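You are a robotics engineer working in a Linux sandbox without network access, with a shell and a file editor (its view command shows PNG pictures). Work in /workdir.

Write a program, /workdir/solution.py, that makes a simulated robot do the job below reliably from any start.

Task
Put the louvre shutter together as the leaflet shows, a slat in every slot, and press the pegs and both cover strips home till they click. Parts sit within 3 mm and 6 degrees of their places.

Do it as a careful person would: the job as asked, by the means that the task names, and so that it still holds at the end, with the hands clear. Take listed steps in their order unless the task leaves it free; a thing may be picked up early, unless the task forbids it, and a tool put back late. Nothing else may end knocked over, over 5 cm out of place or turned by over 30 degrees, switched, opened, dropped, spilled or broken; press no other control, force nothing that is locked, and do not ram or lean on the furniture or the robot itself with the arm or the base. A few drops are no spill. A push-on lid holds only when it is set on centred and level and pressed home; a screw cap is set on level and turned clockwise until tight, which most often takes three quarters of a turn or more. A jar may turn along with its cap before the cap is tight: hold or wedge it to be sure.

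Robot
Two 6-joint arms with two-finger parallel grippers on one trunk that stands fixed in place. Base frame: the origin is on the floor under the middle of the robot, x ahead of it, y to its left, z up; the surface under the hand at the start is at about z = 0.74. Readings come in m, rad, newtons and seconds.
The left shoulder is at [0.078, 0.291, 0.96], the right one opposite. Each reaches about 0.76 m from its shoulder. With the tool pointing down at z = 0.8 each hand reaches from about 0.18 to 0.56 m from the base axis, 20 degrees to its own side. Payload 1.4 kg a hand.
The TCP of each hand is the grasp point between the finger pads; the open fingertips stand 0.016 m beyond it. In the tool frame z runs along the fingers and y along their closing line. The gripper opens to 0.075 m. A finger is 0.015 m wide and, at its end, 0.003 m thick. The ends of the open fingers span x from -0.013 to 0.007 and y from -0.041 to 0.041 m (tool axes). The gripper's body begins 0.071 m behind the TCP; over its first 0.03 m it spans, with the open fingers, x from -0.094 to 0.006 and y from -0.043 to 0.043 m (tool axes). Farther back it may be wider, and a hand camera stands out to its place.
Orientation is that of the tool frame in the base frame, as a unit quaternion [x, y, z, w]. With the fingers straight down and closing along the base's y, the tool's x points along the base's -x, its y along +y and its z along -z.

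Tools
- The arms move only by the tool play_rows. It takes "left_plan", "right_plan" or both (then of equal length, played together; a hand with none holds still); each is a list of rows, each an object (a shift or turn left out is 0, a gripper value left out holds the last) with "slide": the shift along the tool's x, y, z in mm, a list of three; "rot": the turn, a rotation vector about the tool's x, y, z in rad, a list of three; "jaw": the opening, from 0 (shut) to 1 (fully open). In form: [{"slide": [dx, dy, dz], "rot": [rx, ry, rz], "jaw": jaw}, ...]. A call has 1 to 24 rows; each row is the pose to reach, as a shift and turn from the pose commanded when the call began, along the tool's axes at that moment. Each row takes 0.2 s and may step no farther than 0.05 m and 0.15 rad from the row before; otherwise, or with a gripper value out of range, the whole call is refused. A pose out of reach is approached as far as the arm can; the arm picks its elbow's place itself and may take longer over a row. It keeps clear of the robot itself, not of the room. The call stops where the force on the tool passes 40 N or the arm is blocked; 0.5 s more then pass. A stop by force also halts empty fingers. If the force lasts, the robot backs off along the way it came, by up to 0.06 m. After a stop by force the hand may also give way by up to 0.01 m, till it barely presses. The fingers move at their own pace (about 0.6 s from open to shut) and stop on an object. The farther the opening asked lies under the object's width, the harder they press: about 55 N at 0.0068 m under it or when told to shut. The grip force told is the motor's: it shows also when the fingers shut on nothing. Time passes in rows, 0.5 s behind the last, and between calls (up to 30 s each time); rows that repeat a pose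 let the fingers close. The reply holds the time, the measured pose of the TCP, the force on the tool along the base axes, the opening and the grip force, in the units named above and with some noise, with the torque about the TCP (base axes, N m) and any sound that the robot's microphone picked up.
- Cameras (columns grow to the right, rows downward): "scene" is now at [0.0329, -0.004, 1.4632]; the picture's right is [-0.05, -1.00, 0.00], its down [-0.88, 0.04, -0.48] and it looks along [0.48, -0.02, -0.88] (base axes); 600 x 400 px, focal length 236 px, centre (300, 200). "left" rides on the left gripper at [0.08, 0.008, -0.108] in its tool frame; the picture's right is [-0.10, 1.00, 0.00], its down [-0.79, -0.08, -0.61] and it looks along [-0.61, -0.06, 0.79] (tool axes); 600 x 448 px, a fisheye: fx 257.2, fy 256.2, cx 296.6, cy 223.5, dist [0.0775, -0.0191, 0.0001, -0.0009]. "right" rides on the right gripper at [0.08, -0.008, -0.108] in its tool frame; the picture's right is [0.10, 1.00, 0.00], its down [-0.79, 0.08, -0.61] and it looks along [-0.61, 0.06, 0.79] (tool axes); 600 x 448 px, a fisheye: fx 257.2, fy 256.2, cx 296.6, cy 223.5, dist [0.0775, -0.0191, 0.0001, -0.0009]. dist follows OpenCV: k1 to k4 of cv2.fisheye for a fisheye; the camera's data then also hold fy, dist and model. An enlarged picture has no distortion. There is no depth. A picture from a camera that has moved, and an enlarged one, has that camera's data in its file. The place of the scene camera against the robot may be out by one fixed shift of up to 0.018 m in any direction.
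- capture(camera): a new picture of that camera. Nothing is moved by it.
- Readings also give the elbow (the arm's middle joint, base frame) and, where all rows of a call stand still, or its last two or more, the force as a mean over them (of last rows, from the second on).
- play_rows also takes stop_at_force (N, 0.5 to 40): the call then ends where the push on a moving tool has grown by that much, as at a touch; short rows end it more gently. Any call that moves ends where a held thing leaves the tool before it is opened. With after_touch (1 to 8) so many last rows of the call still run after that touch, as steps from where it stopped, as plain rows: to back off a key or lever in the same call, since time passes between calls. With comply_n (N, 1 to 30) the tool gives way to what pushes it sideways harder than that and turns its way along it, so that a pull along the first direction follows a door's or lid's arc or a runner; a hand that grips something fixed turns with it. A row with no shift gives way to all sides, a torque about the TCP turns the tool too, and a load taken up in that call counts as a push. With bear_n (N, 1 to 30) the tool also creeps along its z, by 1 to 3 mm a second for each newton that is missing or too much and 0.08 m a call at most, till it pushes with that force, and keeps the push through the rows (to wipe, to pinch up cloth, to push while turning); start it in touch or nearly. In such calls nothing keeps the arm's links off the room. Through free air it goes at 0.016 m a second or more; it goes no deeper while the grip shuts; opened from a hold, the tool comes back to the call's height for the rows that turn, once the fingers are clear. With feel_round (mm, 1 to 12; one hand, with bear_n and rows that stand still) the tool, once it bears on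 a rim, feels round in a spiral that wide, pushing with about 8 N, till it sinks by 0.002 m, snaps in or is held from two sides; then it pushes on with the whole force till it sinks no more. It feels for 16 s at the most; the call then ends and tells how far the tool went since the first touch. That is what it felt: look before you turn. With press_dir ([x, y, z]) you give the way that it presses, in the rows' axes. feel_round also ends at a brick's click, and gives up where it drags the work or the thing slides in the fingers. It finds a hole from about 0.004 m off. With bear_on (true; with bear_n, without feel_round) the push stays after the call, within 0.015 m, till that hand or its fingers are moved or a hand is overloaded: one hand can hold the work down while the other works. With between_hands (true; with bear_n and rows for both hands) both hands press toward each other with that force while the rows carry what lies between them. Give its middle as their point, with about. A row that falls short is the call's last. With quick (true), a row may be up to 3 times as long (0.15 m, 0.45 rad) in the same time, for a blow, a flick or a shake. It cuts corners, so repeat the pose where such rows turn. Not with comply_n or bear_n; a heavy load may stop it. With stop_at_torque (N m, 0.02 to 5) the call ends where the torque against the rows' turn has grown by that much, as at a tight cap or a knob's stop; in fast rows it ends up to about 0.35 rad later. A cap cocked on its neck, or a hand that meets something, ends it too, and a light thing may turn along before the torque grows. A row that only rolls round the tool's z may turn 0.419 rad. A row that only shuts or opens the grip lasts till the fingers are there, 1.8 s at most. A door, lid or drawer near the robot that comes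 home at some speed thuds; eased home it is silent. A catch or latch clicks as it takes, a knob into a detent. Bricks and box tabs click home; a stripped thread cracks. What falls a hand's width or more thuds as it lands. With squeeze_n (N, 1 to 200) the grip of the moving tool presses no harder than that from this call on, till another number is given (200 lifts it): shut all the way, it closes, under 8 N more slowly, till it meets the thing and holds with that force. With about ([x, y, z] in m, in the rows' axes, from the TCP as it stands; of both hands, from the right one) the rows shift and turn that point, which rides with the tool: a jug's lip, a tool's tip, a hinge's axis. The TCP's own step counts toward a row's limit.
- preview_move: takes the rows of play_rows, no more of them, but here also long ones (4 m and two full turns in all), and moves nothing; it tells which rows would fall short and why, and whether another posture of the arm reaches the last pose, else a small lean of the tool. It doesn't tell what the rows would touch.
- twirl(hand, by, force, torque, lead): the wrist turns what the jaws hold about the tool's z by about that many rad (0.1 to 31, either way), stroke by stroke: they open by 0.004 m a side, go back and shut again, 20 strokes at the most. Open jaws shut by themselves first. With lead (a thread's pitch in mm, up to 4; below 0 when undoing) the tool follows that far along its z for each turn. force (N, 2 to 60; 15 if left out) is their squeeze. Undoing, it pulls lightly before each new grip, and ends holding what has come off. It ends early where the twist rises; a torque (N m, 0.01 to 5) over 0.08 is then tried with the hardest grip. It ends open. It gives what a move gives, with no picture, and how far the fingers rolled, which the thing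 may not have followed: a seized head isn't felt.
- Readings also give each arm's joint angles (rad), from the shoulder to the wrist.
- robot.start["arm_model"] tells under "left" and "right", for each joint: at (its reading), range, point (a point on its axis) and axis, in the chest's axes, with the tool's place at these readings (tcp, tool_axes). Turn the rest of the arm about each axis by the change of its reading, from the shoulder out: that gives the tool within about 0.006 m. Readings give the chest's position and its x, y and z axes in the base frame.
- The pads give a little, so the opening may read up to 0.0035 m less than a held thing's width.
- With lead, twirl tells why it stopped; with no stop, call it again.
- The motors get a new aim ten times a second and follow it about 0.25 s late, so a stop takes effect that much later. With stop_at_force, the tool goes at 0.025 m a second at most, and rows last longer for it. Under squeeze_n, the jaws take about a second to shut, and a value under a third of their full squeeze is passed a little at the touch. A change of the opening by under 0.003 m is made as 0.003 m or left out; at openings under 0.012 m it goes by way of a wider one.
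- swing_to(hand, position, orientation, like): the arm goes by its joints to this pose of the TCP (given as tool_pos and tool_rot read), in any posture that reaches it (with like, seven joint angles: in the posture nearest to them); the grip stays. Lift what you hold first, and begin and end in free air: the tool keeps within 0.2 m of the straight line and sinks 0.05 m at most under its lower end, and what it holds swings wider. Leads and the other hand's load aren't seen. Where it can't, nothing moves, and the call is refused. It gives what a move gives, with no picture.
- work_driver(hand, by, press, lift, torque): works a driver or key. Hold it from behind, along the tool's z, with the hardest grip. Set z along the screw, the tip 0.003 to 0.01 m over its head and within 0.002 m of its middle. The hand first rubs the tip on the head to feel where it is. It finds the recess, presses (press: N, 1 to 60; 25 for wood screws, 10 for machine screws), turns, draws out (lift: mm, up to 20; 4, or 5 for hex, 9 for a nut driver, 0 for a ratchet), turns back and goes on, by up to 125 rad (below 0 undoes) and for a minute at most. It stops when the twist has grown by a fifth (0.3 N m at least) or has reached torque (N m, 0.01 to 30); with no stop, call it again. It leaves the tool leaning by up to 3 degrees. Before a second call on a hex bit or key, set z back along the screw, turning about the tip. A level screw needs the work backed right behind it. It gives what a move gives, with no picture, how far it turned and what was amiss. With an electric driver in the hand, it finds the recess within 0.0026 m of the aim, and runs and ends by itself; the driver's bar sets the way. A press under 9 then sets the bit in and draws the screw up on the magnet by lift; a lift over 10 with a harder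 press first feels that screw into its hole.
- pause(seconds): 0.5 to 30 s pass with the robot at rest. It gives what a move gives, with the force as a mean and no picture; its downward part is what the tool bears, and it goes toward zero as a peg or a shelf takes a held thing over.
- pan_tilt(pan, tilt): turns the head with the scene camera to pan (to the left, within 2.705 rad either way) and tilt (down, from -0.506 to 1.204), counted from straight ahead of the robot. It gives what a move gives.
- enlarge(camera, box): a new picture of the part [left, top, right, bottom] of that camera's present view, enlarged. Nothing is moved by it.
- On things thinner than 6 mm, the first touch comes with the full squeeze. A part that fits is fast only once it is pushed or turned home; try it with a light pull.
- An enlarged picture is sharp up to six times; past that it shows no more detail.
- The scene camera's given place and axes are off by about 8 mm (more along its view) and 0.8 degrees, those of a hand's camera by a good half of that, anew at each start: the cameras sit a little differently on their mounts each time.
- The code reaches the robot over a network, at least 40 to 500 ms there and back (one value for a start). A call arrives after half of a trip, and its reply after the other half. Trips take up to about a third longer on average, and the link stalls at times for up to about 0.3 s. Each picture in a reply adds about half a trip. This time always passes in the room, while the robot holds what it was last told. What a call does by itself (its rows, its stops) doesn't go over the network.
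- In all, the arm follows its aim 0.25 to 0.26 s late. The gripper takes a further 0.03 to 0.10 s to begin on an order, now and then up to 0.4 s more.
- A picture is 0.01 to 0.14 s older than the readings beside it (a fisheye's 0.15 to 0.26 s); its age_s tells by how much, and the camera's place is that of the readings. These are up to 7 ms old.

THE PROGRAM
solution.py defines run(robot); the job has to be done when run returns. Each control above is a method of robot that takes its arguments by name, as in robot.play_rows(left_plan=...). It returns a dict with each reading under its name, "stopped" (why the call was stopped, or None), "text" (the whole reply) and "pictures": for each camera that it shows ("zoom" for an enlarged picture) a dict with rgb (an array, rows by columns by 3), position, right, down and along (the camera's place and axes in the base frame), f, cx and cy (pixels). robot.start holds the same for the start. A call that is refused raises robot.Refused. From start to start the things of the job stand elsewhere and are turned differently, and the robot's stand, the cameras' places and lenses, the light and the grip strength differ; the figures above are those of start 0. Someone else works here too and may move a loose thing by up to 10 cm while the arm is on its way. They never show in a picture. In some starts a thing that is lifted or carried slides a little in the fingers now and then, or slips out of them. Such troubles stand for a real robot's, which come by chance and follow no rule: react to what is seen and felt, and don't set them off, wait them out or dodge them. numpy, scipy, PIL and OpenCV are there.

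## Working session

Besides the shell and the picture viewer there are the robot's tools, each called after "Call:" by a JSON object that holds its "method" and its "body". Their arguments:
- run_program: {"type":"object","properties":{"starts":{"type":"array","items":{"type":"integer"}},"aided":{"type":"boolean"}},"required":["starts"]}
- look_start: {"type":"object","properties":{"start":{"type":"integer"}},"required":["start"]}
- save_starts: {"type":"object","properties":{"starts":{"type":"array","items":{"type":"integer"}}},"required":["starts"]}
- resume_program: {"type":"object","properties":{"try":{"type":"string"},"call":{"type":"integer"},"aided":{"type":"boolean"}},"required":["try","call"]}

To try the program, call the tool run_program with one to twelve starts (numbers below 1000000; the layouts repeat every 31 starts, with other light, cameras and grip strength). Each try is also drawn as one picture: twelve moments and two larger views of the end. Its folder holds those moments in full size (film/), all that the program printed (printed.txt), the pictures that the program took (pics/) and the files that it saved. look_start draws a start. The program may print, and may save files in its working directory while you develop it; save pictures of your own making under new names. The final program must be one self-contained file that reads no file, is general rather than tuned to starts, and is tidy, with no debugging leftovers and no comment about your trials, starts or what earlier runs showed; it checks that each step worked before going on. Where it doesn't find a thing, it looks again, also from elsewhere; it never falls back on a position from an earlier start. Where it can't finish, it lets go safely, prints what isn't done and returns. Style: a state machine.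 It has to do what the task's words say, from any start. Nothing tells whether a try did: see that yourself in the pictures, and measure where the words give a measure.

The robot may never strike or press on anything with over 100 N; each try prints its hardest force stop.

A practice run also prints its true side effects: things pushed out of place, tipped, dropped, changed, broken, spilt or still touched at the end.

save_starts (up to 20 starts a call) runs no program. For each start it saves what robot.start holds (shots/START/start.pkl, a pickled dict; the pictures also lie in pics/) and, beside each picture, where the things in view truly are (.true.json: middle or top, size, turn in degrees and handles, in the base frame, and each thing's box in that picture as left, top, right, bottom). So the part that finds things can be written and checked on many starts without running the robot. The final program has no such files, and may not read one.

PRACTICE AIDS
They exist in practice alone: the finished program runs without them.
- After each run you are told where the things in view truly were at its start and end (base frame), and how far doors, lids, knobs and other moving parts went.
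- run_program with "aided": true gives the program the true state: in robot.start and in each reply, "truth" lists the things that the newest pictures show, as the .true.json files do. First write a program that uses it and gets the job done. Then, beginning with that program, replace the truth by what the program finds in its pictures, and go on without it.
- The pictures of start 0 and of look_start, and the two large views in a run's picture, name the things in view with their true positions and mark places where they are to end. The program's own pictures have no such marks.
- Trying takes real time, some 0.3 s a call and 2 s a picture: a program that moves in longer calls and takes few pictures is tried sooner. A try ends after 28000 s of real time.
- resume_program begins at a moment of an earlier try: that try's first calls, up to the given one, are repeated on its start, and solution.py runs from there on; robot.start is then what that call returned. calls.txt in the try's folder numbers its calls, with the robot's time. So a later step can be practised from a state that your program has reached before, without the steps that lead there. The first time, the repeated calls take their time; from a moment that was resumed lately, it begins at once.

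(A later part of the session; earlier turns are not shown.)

```bash
cd /workdir; cat src/i_work.py src/j_job.py; cat dev/hooks.py dev/lib.py
```

```text
# ---------------------------------------------------------------- the hands' skills

HOVER = 0.07
SPAN = {'stile': RAIL_X, 'slat': 60 * MM, 'strip': PIN_X}
ENTRY_FORCE = {'rail': 3.5, 'stile': 5, 'slat': 2.5, 'peg': 5, 'strip': 5}
PRESS = (10, 17, 24, 32)
SLIP = np.array([3, 0, 1.5, 0, 25, 0]) * MM
SHOVED = on_plane(3 * MM, 0.02)


class Worker:
    """Takes, carries and fits parts, looking with the hand's camera before each fine move."""

    def __init__(self, cell, planner):
        self.cell, self.kit, self.planner = cell, cell.kit, planner

    def travel(self, hand, goal, jaw=None):
        hand.anchor()
        hand.go(self.planner.route(hand, goal), jaw=jaw, hold=2)

    def hover(self, hand, T, jaw=None):
        self.travel(hand, raised(hand.arm.joints_for(T), HOVER), jaw)

    def park(self, hand):
        if np.abs(hand.arm.q - hand.rest).max() > 0.1:
            self.travel(hand, hand.rest)

    def withdraw(self, hand):
        """Takes a hand out of close quarters by the way it came."""
        way_out, hand.way_out = hand.way_out, None
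        if way_out:
            hand.relax()
            for T in way_out:
                hand.line(T, free=False)

    def look(self, hand, parts, around=None):
        """Tells for each part whether the hand's camera sees it where it is believed to be."""
        view = self.cell.hand_view(hand, around)
        SEEN.clear()  #dbg
        seen = {part: self.cell.see(view, part) for part in parts}
        print(NCALL[0], hand.name[0], 'look', *SEEN)  #dbg
        return seen

    def calibrate(self, hand):
        """Finds the errors of an arm and its camera from a first look at the bars."""
        self.cell.find_fingers(hand)
        bars = [bar for bar in self.kit.bars if bar.known()]
        for y in (0.1, 0.2, 0.0):
            self.travel(hand, hand.arm.joints_for(tool_down(0, (0.42, y * hand.side, 0.88))))
            view = self.cell.hand_view(hand)
            fits = sorted((self.cell.fit(view, bar) for bar in bars), key=lambda fit: -fit.score * fit.count ** 0.5)
            SEEN.clear()  #dbg
            seen = [self.cell.see(view, fit.body, 0.6) for fit in fits if fit.count > 30]
            print(NCALL[0], 'calibrate', *SEEN)  #dbg
            hand.calibrated = seen.count(True) > 1
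            if hand.calibrated:
                return
        raise Setback(f'the {hand.name} camera does not find the bars')

    def neighbours(self, part):
        """The part and those next to it, to steady the belief before the part itself is looked at."""
        mates = [p for p in self.kit.carried_by(part.parent) if part.parent and p is not part]
        mates.sort(key=lambda p: norm((p.world() - part.world())[:3, 3]))
        return [part.parent] * (part.name == 'peg') + [part] + mates[:2]

    def surroundings(self, part, margin):
        """Points round a peg, for an enlarged picture; larger parts need none."""
        if part.name == 'peg':
            return apply(part.world(), block(part.shape.half + margin * np.array([1, 1, 0.3])))
        return None

    def fetch(self, move):
        hand, part, small = move.hand, move.part, move.part not in self.kit.bars

        def goal(out):
            return part.world() @ move.first_turn @ move.taken @ shift(z=-out)

        clear = (16 if small else 31) * MM
        self.hover(hand, goal(clear), move.opening)
        if not self.look(hand, self.neighbours(part))[part]:
            raise Setback(f'the {part.name} is not where it was')
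        hand.line(goal(clear), hold=2)
        if not self.look(hand, [part], self.surroundings(part, 22 * MM))[part]:
            raise Setback(f'the {part.name} is not between the fingers')
        hand.settle(goal(clear), 1.2 * MM)
        hand.way_out = [goal(clear)]
        hand.line(goal(0), 5 * MM, free=False)
        miss = twist(goal(0), hand.tool())
        say(hand, 'at grasp', mm(miss))  #dbg
        if norm(miss[:3]) > 5 * MM:
            raise Setback(f'the fingers do not get round the {part.name}')
        gently = small and abs(move.roll) > 0.15
        hand.grip(SHUT, 2 if gently else 200)
        say(hand, 'gripped', mm(twist(goal(0), hand.tool())))  #dbg
        part.origin = Seat(part.name, part.parent, part.T @ move.first_turn, -EZ, 12)
        sigma = np.array([1.5, 0.3, 1.2 + 10 * abs(move.roll), 8, 15, 5]) * MM
        part.put(hand.arm, inv(move.held @ from_twist(miss * (1, 0, 1, 0, 1, 0))), sigma)
        hand.held, hand.way_out = part, None
        hand.line(shift(z=26 * MM) @ hand.tool(), 7 * MM)
        if gently:
            hand.grip(SHUT)
        say(hand, 'lifted')  #dbg
        self.check_grip(hand)
        if part.name == 'strip':
            self.look(hand, [part])

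    def holds(self, hand):
        return -3.5 * MM < hand.width - 2 * hand.held.shape.half[1] < 2 * MM

    def check_grip(self, hand):
        if not self.holds(hand):
            raise Setback(f'the {hand.held.name} is not in the fingers')

    def release(self, hand, parent, T, sigma):
        """Lets the held part go, believing it at a pose, and draws the fingers back."""
        part = hand.held
        hand.relax()
        part.place(parent, T, sigma)
        hand.held = hand.way_out = None
        hand.grip(2 * part.shape.half[1] + (7 if part.name == 'slat' else 12) * MM)
        hand.line(hand.tool() @ shift(z=-(36 if part in self.kit.bars else 20) * MM), free=False, hold=2)

    def lay(self, hand, target):
        """Lays the held bar down."""
        part = hand.held

        def goal(up):
            return shift(z=up) @ target @ inv(part.T)

        self.hover(hand, goal(20 * MM))
        self.check_grip(hand)
        self.look(hand, [part])
        hand.line(goal(8 * MM))
        hand.settle(goal(8 * MM), 2 * MM)
        hand.push(goal(0), -(1.5 + part.weight) * EZ, 5 * MM)
        say(hand, 'laid', mm(twist(goal(0), hand.tool())))  #dbg
        T = part.world()
        self.release(hand, None, flat(*T[:2, 3], target[2, 3], yaw_of(T)), SHOVED)
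        if not self.look(hand, [part])[part]:
            raise Setback(f'the {part.name} is not where it was laid')

    def seat_pose(self, seat):
        """Where a part belongs, given the parts of the frame as they truly lie."""
        first, second = self.kit.stiles
        T = seat.host.world() @ seat.local
        if seat.name == 'stile':
            tips = [apply(inv(T) @ rail.world(), [(s * 86 * MM, 0, 0) for s in (-1, 1)]) for rail in self.kit.rails]
            return T @ shift(np.mean([ends[ends[:, 1].argmin(), 0] for ends in tips]))
        if seat.name == 'slat' and seat.host is first:
            other = second.world() @ shift(y=2 * STILE_Y) @ seat.local
            skew = (inv(first.world()) @ second.world())[0, 3] / (2 * STILE_Y)
            return pose(rot((0, 0, skew)) @ T[:3, :3], (T + other)[:3, 3] / 2)
        return T

    def to_go(self, seat, part):
        """How far the hindmost end of a part still has to go into its seat."""
        ends = apply(part.world(), [(s * SPAN.get(part.name, 0), 0, 0) for s in (-1, 1)])
        return ((self.seat_pose(seat)[:3, 3] - ends) @ seat.direction()).max()

    def landmarks(self, seat):
        if seat.host not in self.kit.bars:
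            return [seat.host] * bool(seat.host.shape.pieces) + self.kit.carried_by(seat.host)[:3]
        return sorted((part for part in self.kit.bars if part.seat), key=lambda part: part is not seat.host)

    def drive(self, hand, seat, goal, until, most):
        """Slides the held part on, pushing as hard as it needs up to a limit; tells whether it got there.

        Bars slide on the bench, which brings them to the height of their mates.
        """
        part, way = hand.held, seat.direction()
        bearing = 1 + part.weight if part in self.kit.bars else 0.0
        stiffness, force = 1 / (hand.give(way) ** 2 @ STIFFNESS), 0.3 * bearing
        for _ in range(14):
            before = self.to_go(seat, part)
            if before < until + MM:
                return True
            aim = max(before - 9 * MM, until - MM)
            hand.push(goal(aim), force * way - bearing * EZ, 3 * MM)
            after = self.to_go(seat, part)
            say(hand, 'drive', round(force, 1), mm(after), mm(twist(goal(after), hand.tool())))  #dbg
            if force >= most and before - after < MM:
                break
            force = np.clip(force + max(stiffness * (after - aim), 1.2 * (before - after < MM)), 0, most)
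        return self.to_go(seat, part) < until + MM

    def insert(self, hand, seat, last_turn=np.eye(4)):
        """Brings the held part into a seat and lets it go there."""
        part, other, level = hand.held, self.cell.other(hand), hand.held in self.kit.bars
        base = seat.host if seat.host.parent is None else seat.host.parent
        ready, eyes = seat.depth + 4 * MM, [hand]

        def goal(out):
            return self.seat_pose(seat) @ seat.outside(out) @ last_turn @ inv(part.T)

        def look():
            for eye in eyes:
                self.look(eye, [part] + self.landmarks(seat), self.surroundings(part, 35 * MM))

        self.hover(hand, shift(z=25 * MM * level) @ goal(ready + 4 * MM))
        self.check_grip(hand)
        part.doubt(SLIP)
        if self.look(hand, [part] + self.landmarks(seat)).get(seat.host) is False:
            raise Setback(f'the {seat.host.name} is not where it was')
        braced = level and self.brace(other, seat, [hand.bulk(T) for T in (None, goal(ready), goal(0))])
        eyes += [other] * braced
        if level:
            hand.line(shift(z=8 * MM) @ goal(ready + 4 * MM))
        for attempt in range(5):
            hand.line(goal(ready), 6 * MM, free=not level, hold=2)
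            look()
            hand.settle(goal(ready), (1.5 if level else 0.6) * MM)
            say(hand, 'ready', mm(twist(goal(ready), hand.tool())))  #dbg
            hand.way_out = [goal(ready), shift(z=25 * MM) @ goal(ready)]
            entered = self.drive(hand, seat, goal, seat.depth - 7 * MM, ENTRY_FORCE[part.name])
            if not entered or level:
                base.doubt(SHOVED)
                look()
            if self.to_go(seat, part) < seat.depth - 4.5 * MM:
                break
            hand.line(goal(ready), 6 * MM, free=False)
            base.doubt(SHOVED / 2)
        else:
            raise Setback(f'the {part.name} does not enter its seat')
        stop = 20 * MM if seat is self.kit.seats[16] else 0.0
        clicks = self.cell.clicks
        self.drive(hand, seat, goal, stop, 7 if braced else ENTRY_FORCE[part.name])
        if level:
            base.doubt(SHOVED)
            look()
            hand.push(goal(0), (4 if braced else 0.5) * seat.direction() - part.weight * EZ)
            say(hand, 'squared', mm(twist(goal(0), hand.tool())))  #dbg
        for force in PRESS if part.name in ('peg', 'strip') and base in self.kit.bars else ():
            if self.cell.clicks == clicks:
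                hand.push(goal(max(self.to_go(seat, part) - 3 * MM, 0)), force * seat.direction())
                say(hand, 'pressed', force, mm(self.to_go(seat, part)), mm(twist(goal(0), hand.tool())))  #dbg
        seat.done = self.cell.clicks > clicks
        if base in self.kit.bars:
            seat.part, part.seat = part, seat
        T = self.seat_pose(seat) @ seat.outside(max(self.to_go(seat, part), 0)) @ last_turn
        sigma = np.abs(seat.outside(3 * MM)[:3, 3]) + 0.6 * MM
        self.release(hand, seat.host, T, np.r_[sigma, 0.005, 0.005, 0.012])
        base.doubt(on_plane(2 * MM, 0.01))
        for eye in eyes:
            self.look(eye, self.landmarks(seat) + [part] * (not level))
        print('   seated', part.name, mm(twist(seat.host.world() @ seat.local @ last_turn, part.world())))  #dbg
        self.withdraw(other)

    def touch(self, hand, part, local, landmarks):
        """Sets the shut fingers on a part."""
        def goal(out):
            return part.world() @ local @ shift(z=-out)

        self.hover(hand, goal(12 * MM), SHUT)
        if self.look(hand, landmarks)[landmarks[0]] is False:
            raise Setback(f'the {landmarks[0].name} is not where it was')
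        hand.line(goal(5 * MM))
        hand.settle(goal(5 * MM), MM)
        hand.way_out = [goal(20 * MM)]
        hand.line(goal(-3 * MM), 3 * MM, free=False)

    def brace(self, hand, seat, bulks):
        """Holds the first stile down with a hand's fingertips, if the other arm leaves room for it."""
        cost, local = self.planner.bracing(hand, seat, self.kit.layout(self.cell.other(hand).held), bulks)
        print('brace', round(cost, 1), mm(local[:3, 3]))  #dbg
        if np.isfinite(cost):
            self.touch(hand, seat.host, local, self.landmarks(seat))
            hand.push(hand.tool(), -22 * EZ)
            say(hand, 'braced', mm(twist(seat.host.world() @ local, hand.tool())))  #dbg
            seat.host.doubt(on_plane(1.5 * MM, 0.008))
        return bool(np.isfinite(cost))

    def tamp(self, seat, x, forces):
        """Presses on a part with the fingertips, ever harder till it clicks; tells whether it did."""
        part, layout, clicks = seat.part, self.kit.layout(), self.cell.clicks
        spot = np.array([shift(x, 0, part.shape.half[2])])
        options = [(*self.planner.fingering(hand, part.world(), spot, np.zeros(1), layout), hand)
                   for hand in self.cell.hands]
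        cost, local, hand = min(options, key=lambda option: option[0])
        if np.isinf(cost):
            raise Setback(f'no hand gets at the {part.name}')
        self.park(self.cell.other(hand))
        self.touch(hand, part, local, self.landmarks(seat) + [part])
        for force in forces:
            if self.cell.clicks == clicks:
                down = twist(part.world() @ local, hand.tool())[2]
                hand.push(part.world() @ local @ shift(z=down + 3 * MM), force * seat.direction())
                say(hand, 'tamped', force, mm(twist(part.world() @ local, hand.tool())))  #dbg
        self.withdraw(hand)
        part.doubt(np.array([0, 0, 4 * MM, 0, 0.02 * (part.name != 'peg'), 0]))
        self.look(hand, self.landmarks(seat) + [part])
        print('   to go', mm(self.to_go(seat, part)))  #dbg
        return self.cell.clicks > clicks

    def put_back(self, hand):
        """Returns the held part to where it was taken from."""
        origin = hand.held.origin
        if origin.host is None:
            self.lay(hand, origin.local)
        else:
            self.insert(hand, origin)


# ---------------------------------------------------------------- the job

class Job:
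    """The state machine: each state is a method that does its work and returns the next state."""
    MOST_SETBACKS = 6

    def __init__(self, robot):
        self.cell = Cell(robot)
        self.kit = self.cell.kit
        self.planner = self.worker = self.site = self.seat = self.move = None
        self.setbacks = collections.Counter()

    def run(self, state):
        while state:
            try:
                state = state()
            except (Setback, self.cell.robot.Refused) as trouble:
                print(f'Setback: {trouble}')
                self.setbacks[self.seat] += 1
                state = self.recover if self.setbacks[self.seat] <= self.MOST_SETBACKS else None

    def clear_view(self):
        """Takes the arms out of the scene camera's view, the left one straight back, as a wall stands beside it."""
        left, right = self.cell.hands
        start, rest = forward(left.side, left.aim), forward(left.side, left.rest)
        left.play([inverse(left.side, between(start, rest, share)) for share in np.linspace(0.1, 1, 10)])
        right.play([right.rest])
        self.cell.call('pan_tilt', pan=-0.08, tilt=1.0)
        self.cell.call('pause', seconds=0.5)
        return self.survey

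    def survey(self):
        self.planner = Planner(self.cell, Survey(self.cell).bench)
        self.worker = Worker(self.cell, self.planner)
        missing = [part.name for part in self.kit.parts if part.grasps and not part.known()]
        if missing:
            raise Setback('not found: ' + ', '.join(missing))
        return self.prepare

    def prepare(self):
        if self.site is None:
            self.site = self.planner.choose_site()
        for hand in self.cell.hands:
            if not hand.calibrated:
                self.worker.calibrate(hand)
                self.worker.park(hand)
        return self.choose

    def choose(self):
        self.seat = next((seat for seat in self.kit.seats if not seat.done), None)
        if self.seat is None:
            return None
        if self.seat.part:
            return self.press_home
        if self.kit.seats[0].part:
            self.site = self.kit.stiles[0].world()
        self.move = self.planner.next_move(self.kit.layout(), self.site, self.seat)
        if self.move is None:
            raise Setback(f'no hand can bring a {self.seat.name} to its place')
        return self.fetch

    def fetch(self):
        self.worker.park(self.cell.other(self.move.hand))
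        self.worker.fetch(self.move)
        return self.insert if self.move.seat and self.move.seat.depth else self.lay

    def lay(self):
        move = self.move
        self.worker.lay(move.hand, move.target @ move.last_turn)
        if move.seat:
            move.seat.part, move.part.seat, move.seat.done = move.part, move.seat, True
        return self.choose

    def insert(self):
        self.worker.insert(self.move.hand, self.seat, self.move.last_turn)
        return self.press_home

    def press_home(self):
        seat = self.seat
        if seat.name == 'strip':
            for x in (PIN_X, -PIN_X):
                self.worker.tamp(seat, x, PRESS)
        elif seat.name == 'peg' and not seat.done:
            self.worker.tamp(seat, 0, PRESS)
        elif seat.name == 'slat' and self.worker.to_go(seat, seat.part) > 2 * MM:
            self.worker.tamp(seat, 0, (2, 4, 4))
        seat.done = True
        return self.choose

    def recover(self):
        """Frees the hands, puts back what they hold, and looks at everything anew."""
        for hand in sorted(self.cell.hands, key=lambda hand: not hand.held) if self.worker else ():
            self.worker.withdraw(hand)
        for hand in sorted(self.cell.hands, key=lambda hand: bool(hand.held)) if self.worker else ():
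            if hand.held and self.worker.holds(hand):
                self.worker.put_back(hand)
            elif hand.held:
                hand.held.put(hand.held.origin.host, hand.held.origin.local, on_plane(2 * MM, 0.02))
                hand.held = None
            self.worker.park(hand)
        return self.survey


def run(robot):
    job = Job(robot)
    job.run(job.clear_view)


# ======== dev hooks
import pickle, time
np.set_printoptions(precision=4, suppress=True, linewidth=170)
WALL=[0,0]; SEEN=[]; LOG=[]; CALLS=[]; NCALL=[0]
def _clean(r): return {k:v for k,v in r.items() if k not in('pictures','arm_model')}
_call=Cell.call
def call(self,control,**a):
    t0=time.time(); r=_call(self,control,**a); NCALL[0]+=1; WALL[0]+=time.time()-t0
    CALLS.append(dict(n=NCALL[0],wall=time.time()-t0,control=control,a=a,r=_clean(r),q={H.name:H.arm.q.copy() for H in self.hands}))
    if r.get('sound') or 'click' in r['text'] or 'thud' in r['text']: print(f"[{NCALL[0]}] SOUND",r.get('sound'),[l for l in r['text'].splitlines() if 'click' in l or 'thud' in l or 'ound' in l])
    if r['stopped']: print(f"[{NCALL[0]}] STOP {r['stopped'][:150]}")
    if 'out of reach' in r['text']: print(f"[{NCALL[0]}] SHORT",[l[50:] for l in r['text'].splitlines() if 'out of reach' in l])
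    return r
Cell.call=call
_picture=Cell.picture
def picture(self,camera,box=None):
    t0=time.time(); p=_picture(self,camera,box); NCALL[0]+=1; WALL[1]+=time.time()-t0
    LOG.append(dict(n=NCALL[0],tag=str(NCALL[0]),cam=camera,box=box,pic=p,r=CALLS[-1]['r'] if CALLS else None)); return p
Cell.picture=picture
def dump():
    print('wall calls/pics',np.round(WALL),'cpu',round(time.process_time()))
    pickle.dump(LOG,open('log.pkl','wb')); pickle.dump(CALLS,open('calls.pkl','wb'))
import sys,types,builtins,traceback
_OUT=open('out.txt','w',buffering=1)
def print(*a,**k): builtins.print(*a,**k,file=_OUT)
def _alias():
    m=types.ModuleType('<run_path>'); m.__dict__.update(globals()); sys.modules['<run_path>']=m
def say(h,*tag):
    print(NCALL[0],h.name[0],*tag,'F',np.round(h.force,1),'w',round(h.width*1e3,1))
def mm(v): return np.round(np.asarray(v)*1e3,1)
def save_state(j):
    _alias(); c=j.cell; r=c.robot; c.robot=None; o=c.overview; c.overview=None
    pickle.dump((j,NCALL[0]),open(f'state_{NCALL[0]}.pkl','wb')); c.robot=r; c.overview=o
_choose=Job.choose
def choose(self):
    for s in self.kit.seats:
        if self.setbacks[s]>=SKIP and not s.done and s not in self.kit.frame_seats: s.done=True; print('SKIPPED',s.name)
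    if sum(s.done for s in self.kit.seats)>=UNTIL or time.time()-T0>BUDGET: return None
    save_state(self); nxt=_choose(self); m=self.move
    if nxt==self.fetch: print(f'=== {NCALL[0]} t={CALLS[-1]["r"]["time"] if CALLS else 0} wall={time.time()-T0:.0f} seat',self.kit.seats.index(self.seat),m.hand.name,m.part.name,bool(m.seat),round(m.cost,1),'roll',m.roll,'held',mm(m.held[:3,3]),'pitch',np.round(-m.held[0,2],2))
    return nxt
Job.choose=choose
T0=time.time()
def run(robot):
    try:
        if RESUME:
            _alias(); j,NCALL[0]=pickle.load(open(RESUME,'rb')); j.cell.robot=robot; j.cell.scene_view(); j.run(j.choose)
        else:
            j=Job(robot); j.run(j.clear_view)
        print('END',[int(s.done) for s in j.kit.seats])
    except Exception: print(traceback.format_exc())
    dump()
import glob,pickle,sys,time,json
for _f in sorted(glob.glob('/workdir/src/*.py')): exec(compile(open(_f).read(),_f,'exec'))
SEEN=[]; NCALL=[0]
np.set_printoptions(precision=4,suppress=True,linewidth=170)
def save(ims,cols=1,fn='/tmp/a.png'):
    w=max(i.shape[1] for i in ims); rows=[]
    for k in range(0,len(ims),cols):
        h=max(i.shape[0] for i in ims[k:k+cols]); r=np.zeros((h,w*cols,3),np.uint8)
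        for j,i in enumerate(ims[k:k+cols]): r[:i.shape[0],j*w:j*w+i.shape[1]]=np.clip(i,0,255) if i.ndim==3 else np.clip(i,0,255)[...,None]
        rows.append(r)
    cv2.imwrite(fn,np.vstack(rows)[...,::-1])
def log_of(s): return pickle.load(open(f'/workdir/runs/{"011" if s<10 else "012"}_start{s}/log.pkl','rb'))
def draw_fit(im,f,sc=1,col=(0,255,0)):
    if len(f.edges)<1: return im
    px,n,J=f.project(f.offset); w,s=f.measure(px,n,3)
    for u,a,b in zip(px,w,s): cv2.circle(im,tuple(np.round((u+.5)*sc-.5).astype(int).tolist()),1 if sc>1 else 0,col if b>0 and abs(a)<1 else (255,0,0),-1)
    return im
def rectify(v,T,ax,lim,res,at=0):
    a=np.arange(lim[0],lim[1],res); b=np.arange(lim[2],lim[3],res)[::-1]
    X=np.full((len(b),len(a),3),float(at)); X[...,ax[0]]=a[None]; X[...,ax[1]]=b[:,None]
    u=v.project(apply(T,X)); im=cv2.remap(v.rgb,u[...,0].astype(np.float32),u[...,1].astype(np.float32),cv2.INTER_CUBIC)
    return np.clip(im,0,255).astype(np.uint8),a,b
def grid(im,a,b,step=.005):
    im=im.copy()
    for x in np.arange(np.ceil(a.min()/step),a.max()/step):
        i=int(np.argmin(abs(a-x*step))); im[::4,i]=(0,255,255) if x%2==0 else (0,120,255)
        if x%2==0: cv2.putText(im,f'{x*step*1000:.0f}',(i+1,10),0,.35,(255,255,255))
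    for y in np.arange(np.ceil(b.min()/step),b.max()/step):
        i=int(np.argmin(abs(b-y*step))); im[i,::4]=(0,255,255) if y%2==0 else (0,120,255)
        if y%2==0: cv2.putText(im,f'{y*step*1000:.0f}',(1,i-1),0,.35,(255,255,255))
    return im
import types
def load_state(fn):
    m=types.ModuleType('<run_path>'); m.__dict__.update(globals()); sys.modules['<run_path>']=m
    return pickle.load(open(fn,'rb'))[0]
def log_at(run): return {l['n']:l for l in pickle.load(open(f'/workdir/runs/{run}/log.pkl','rb'))}
```

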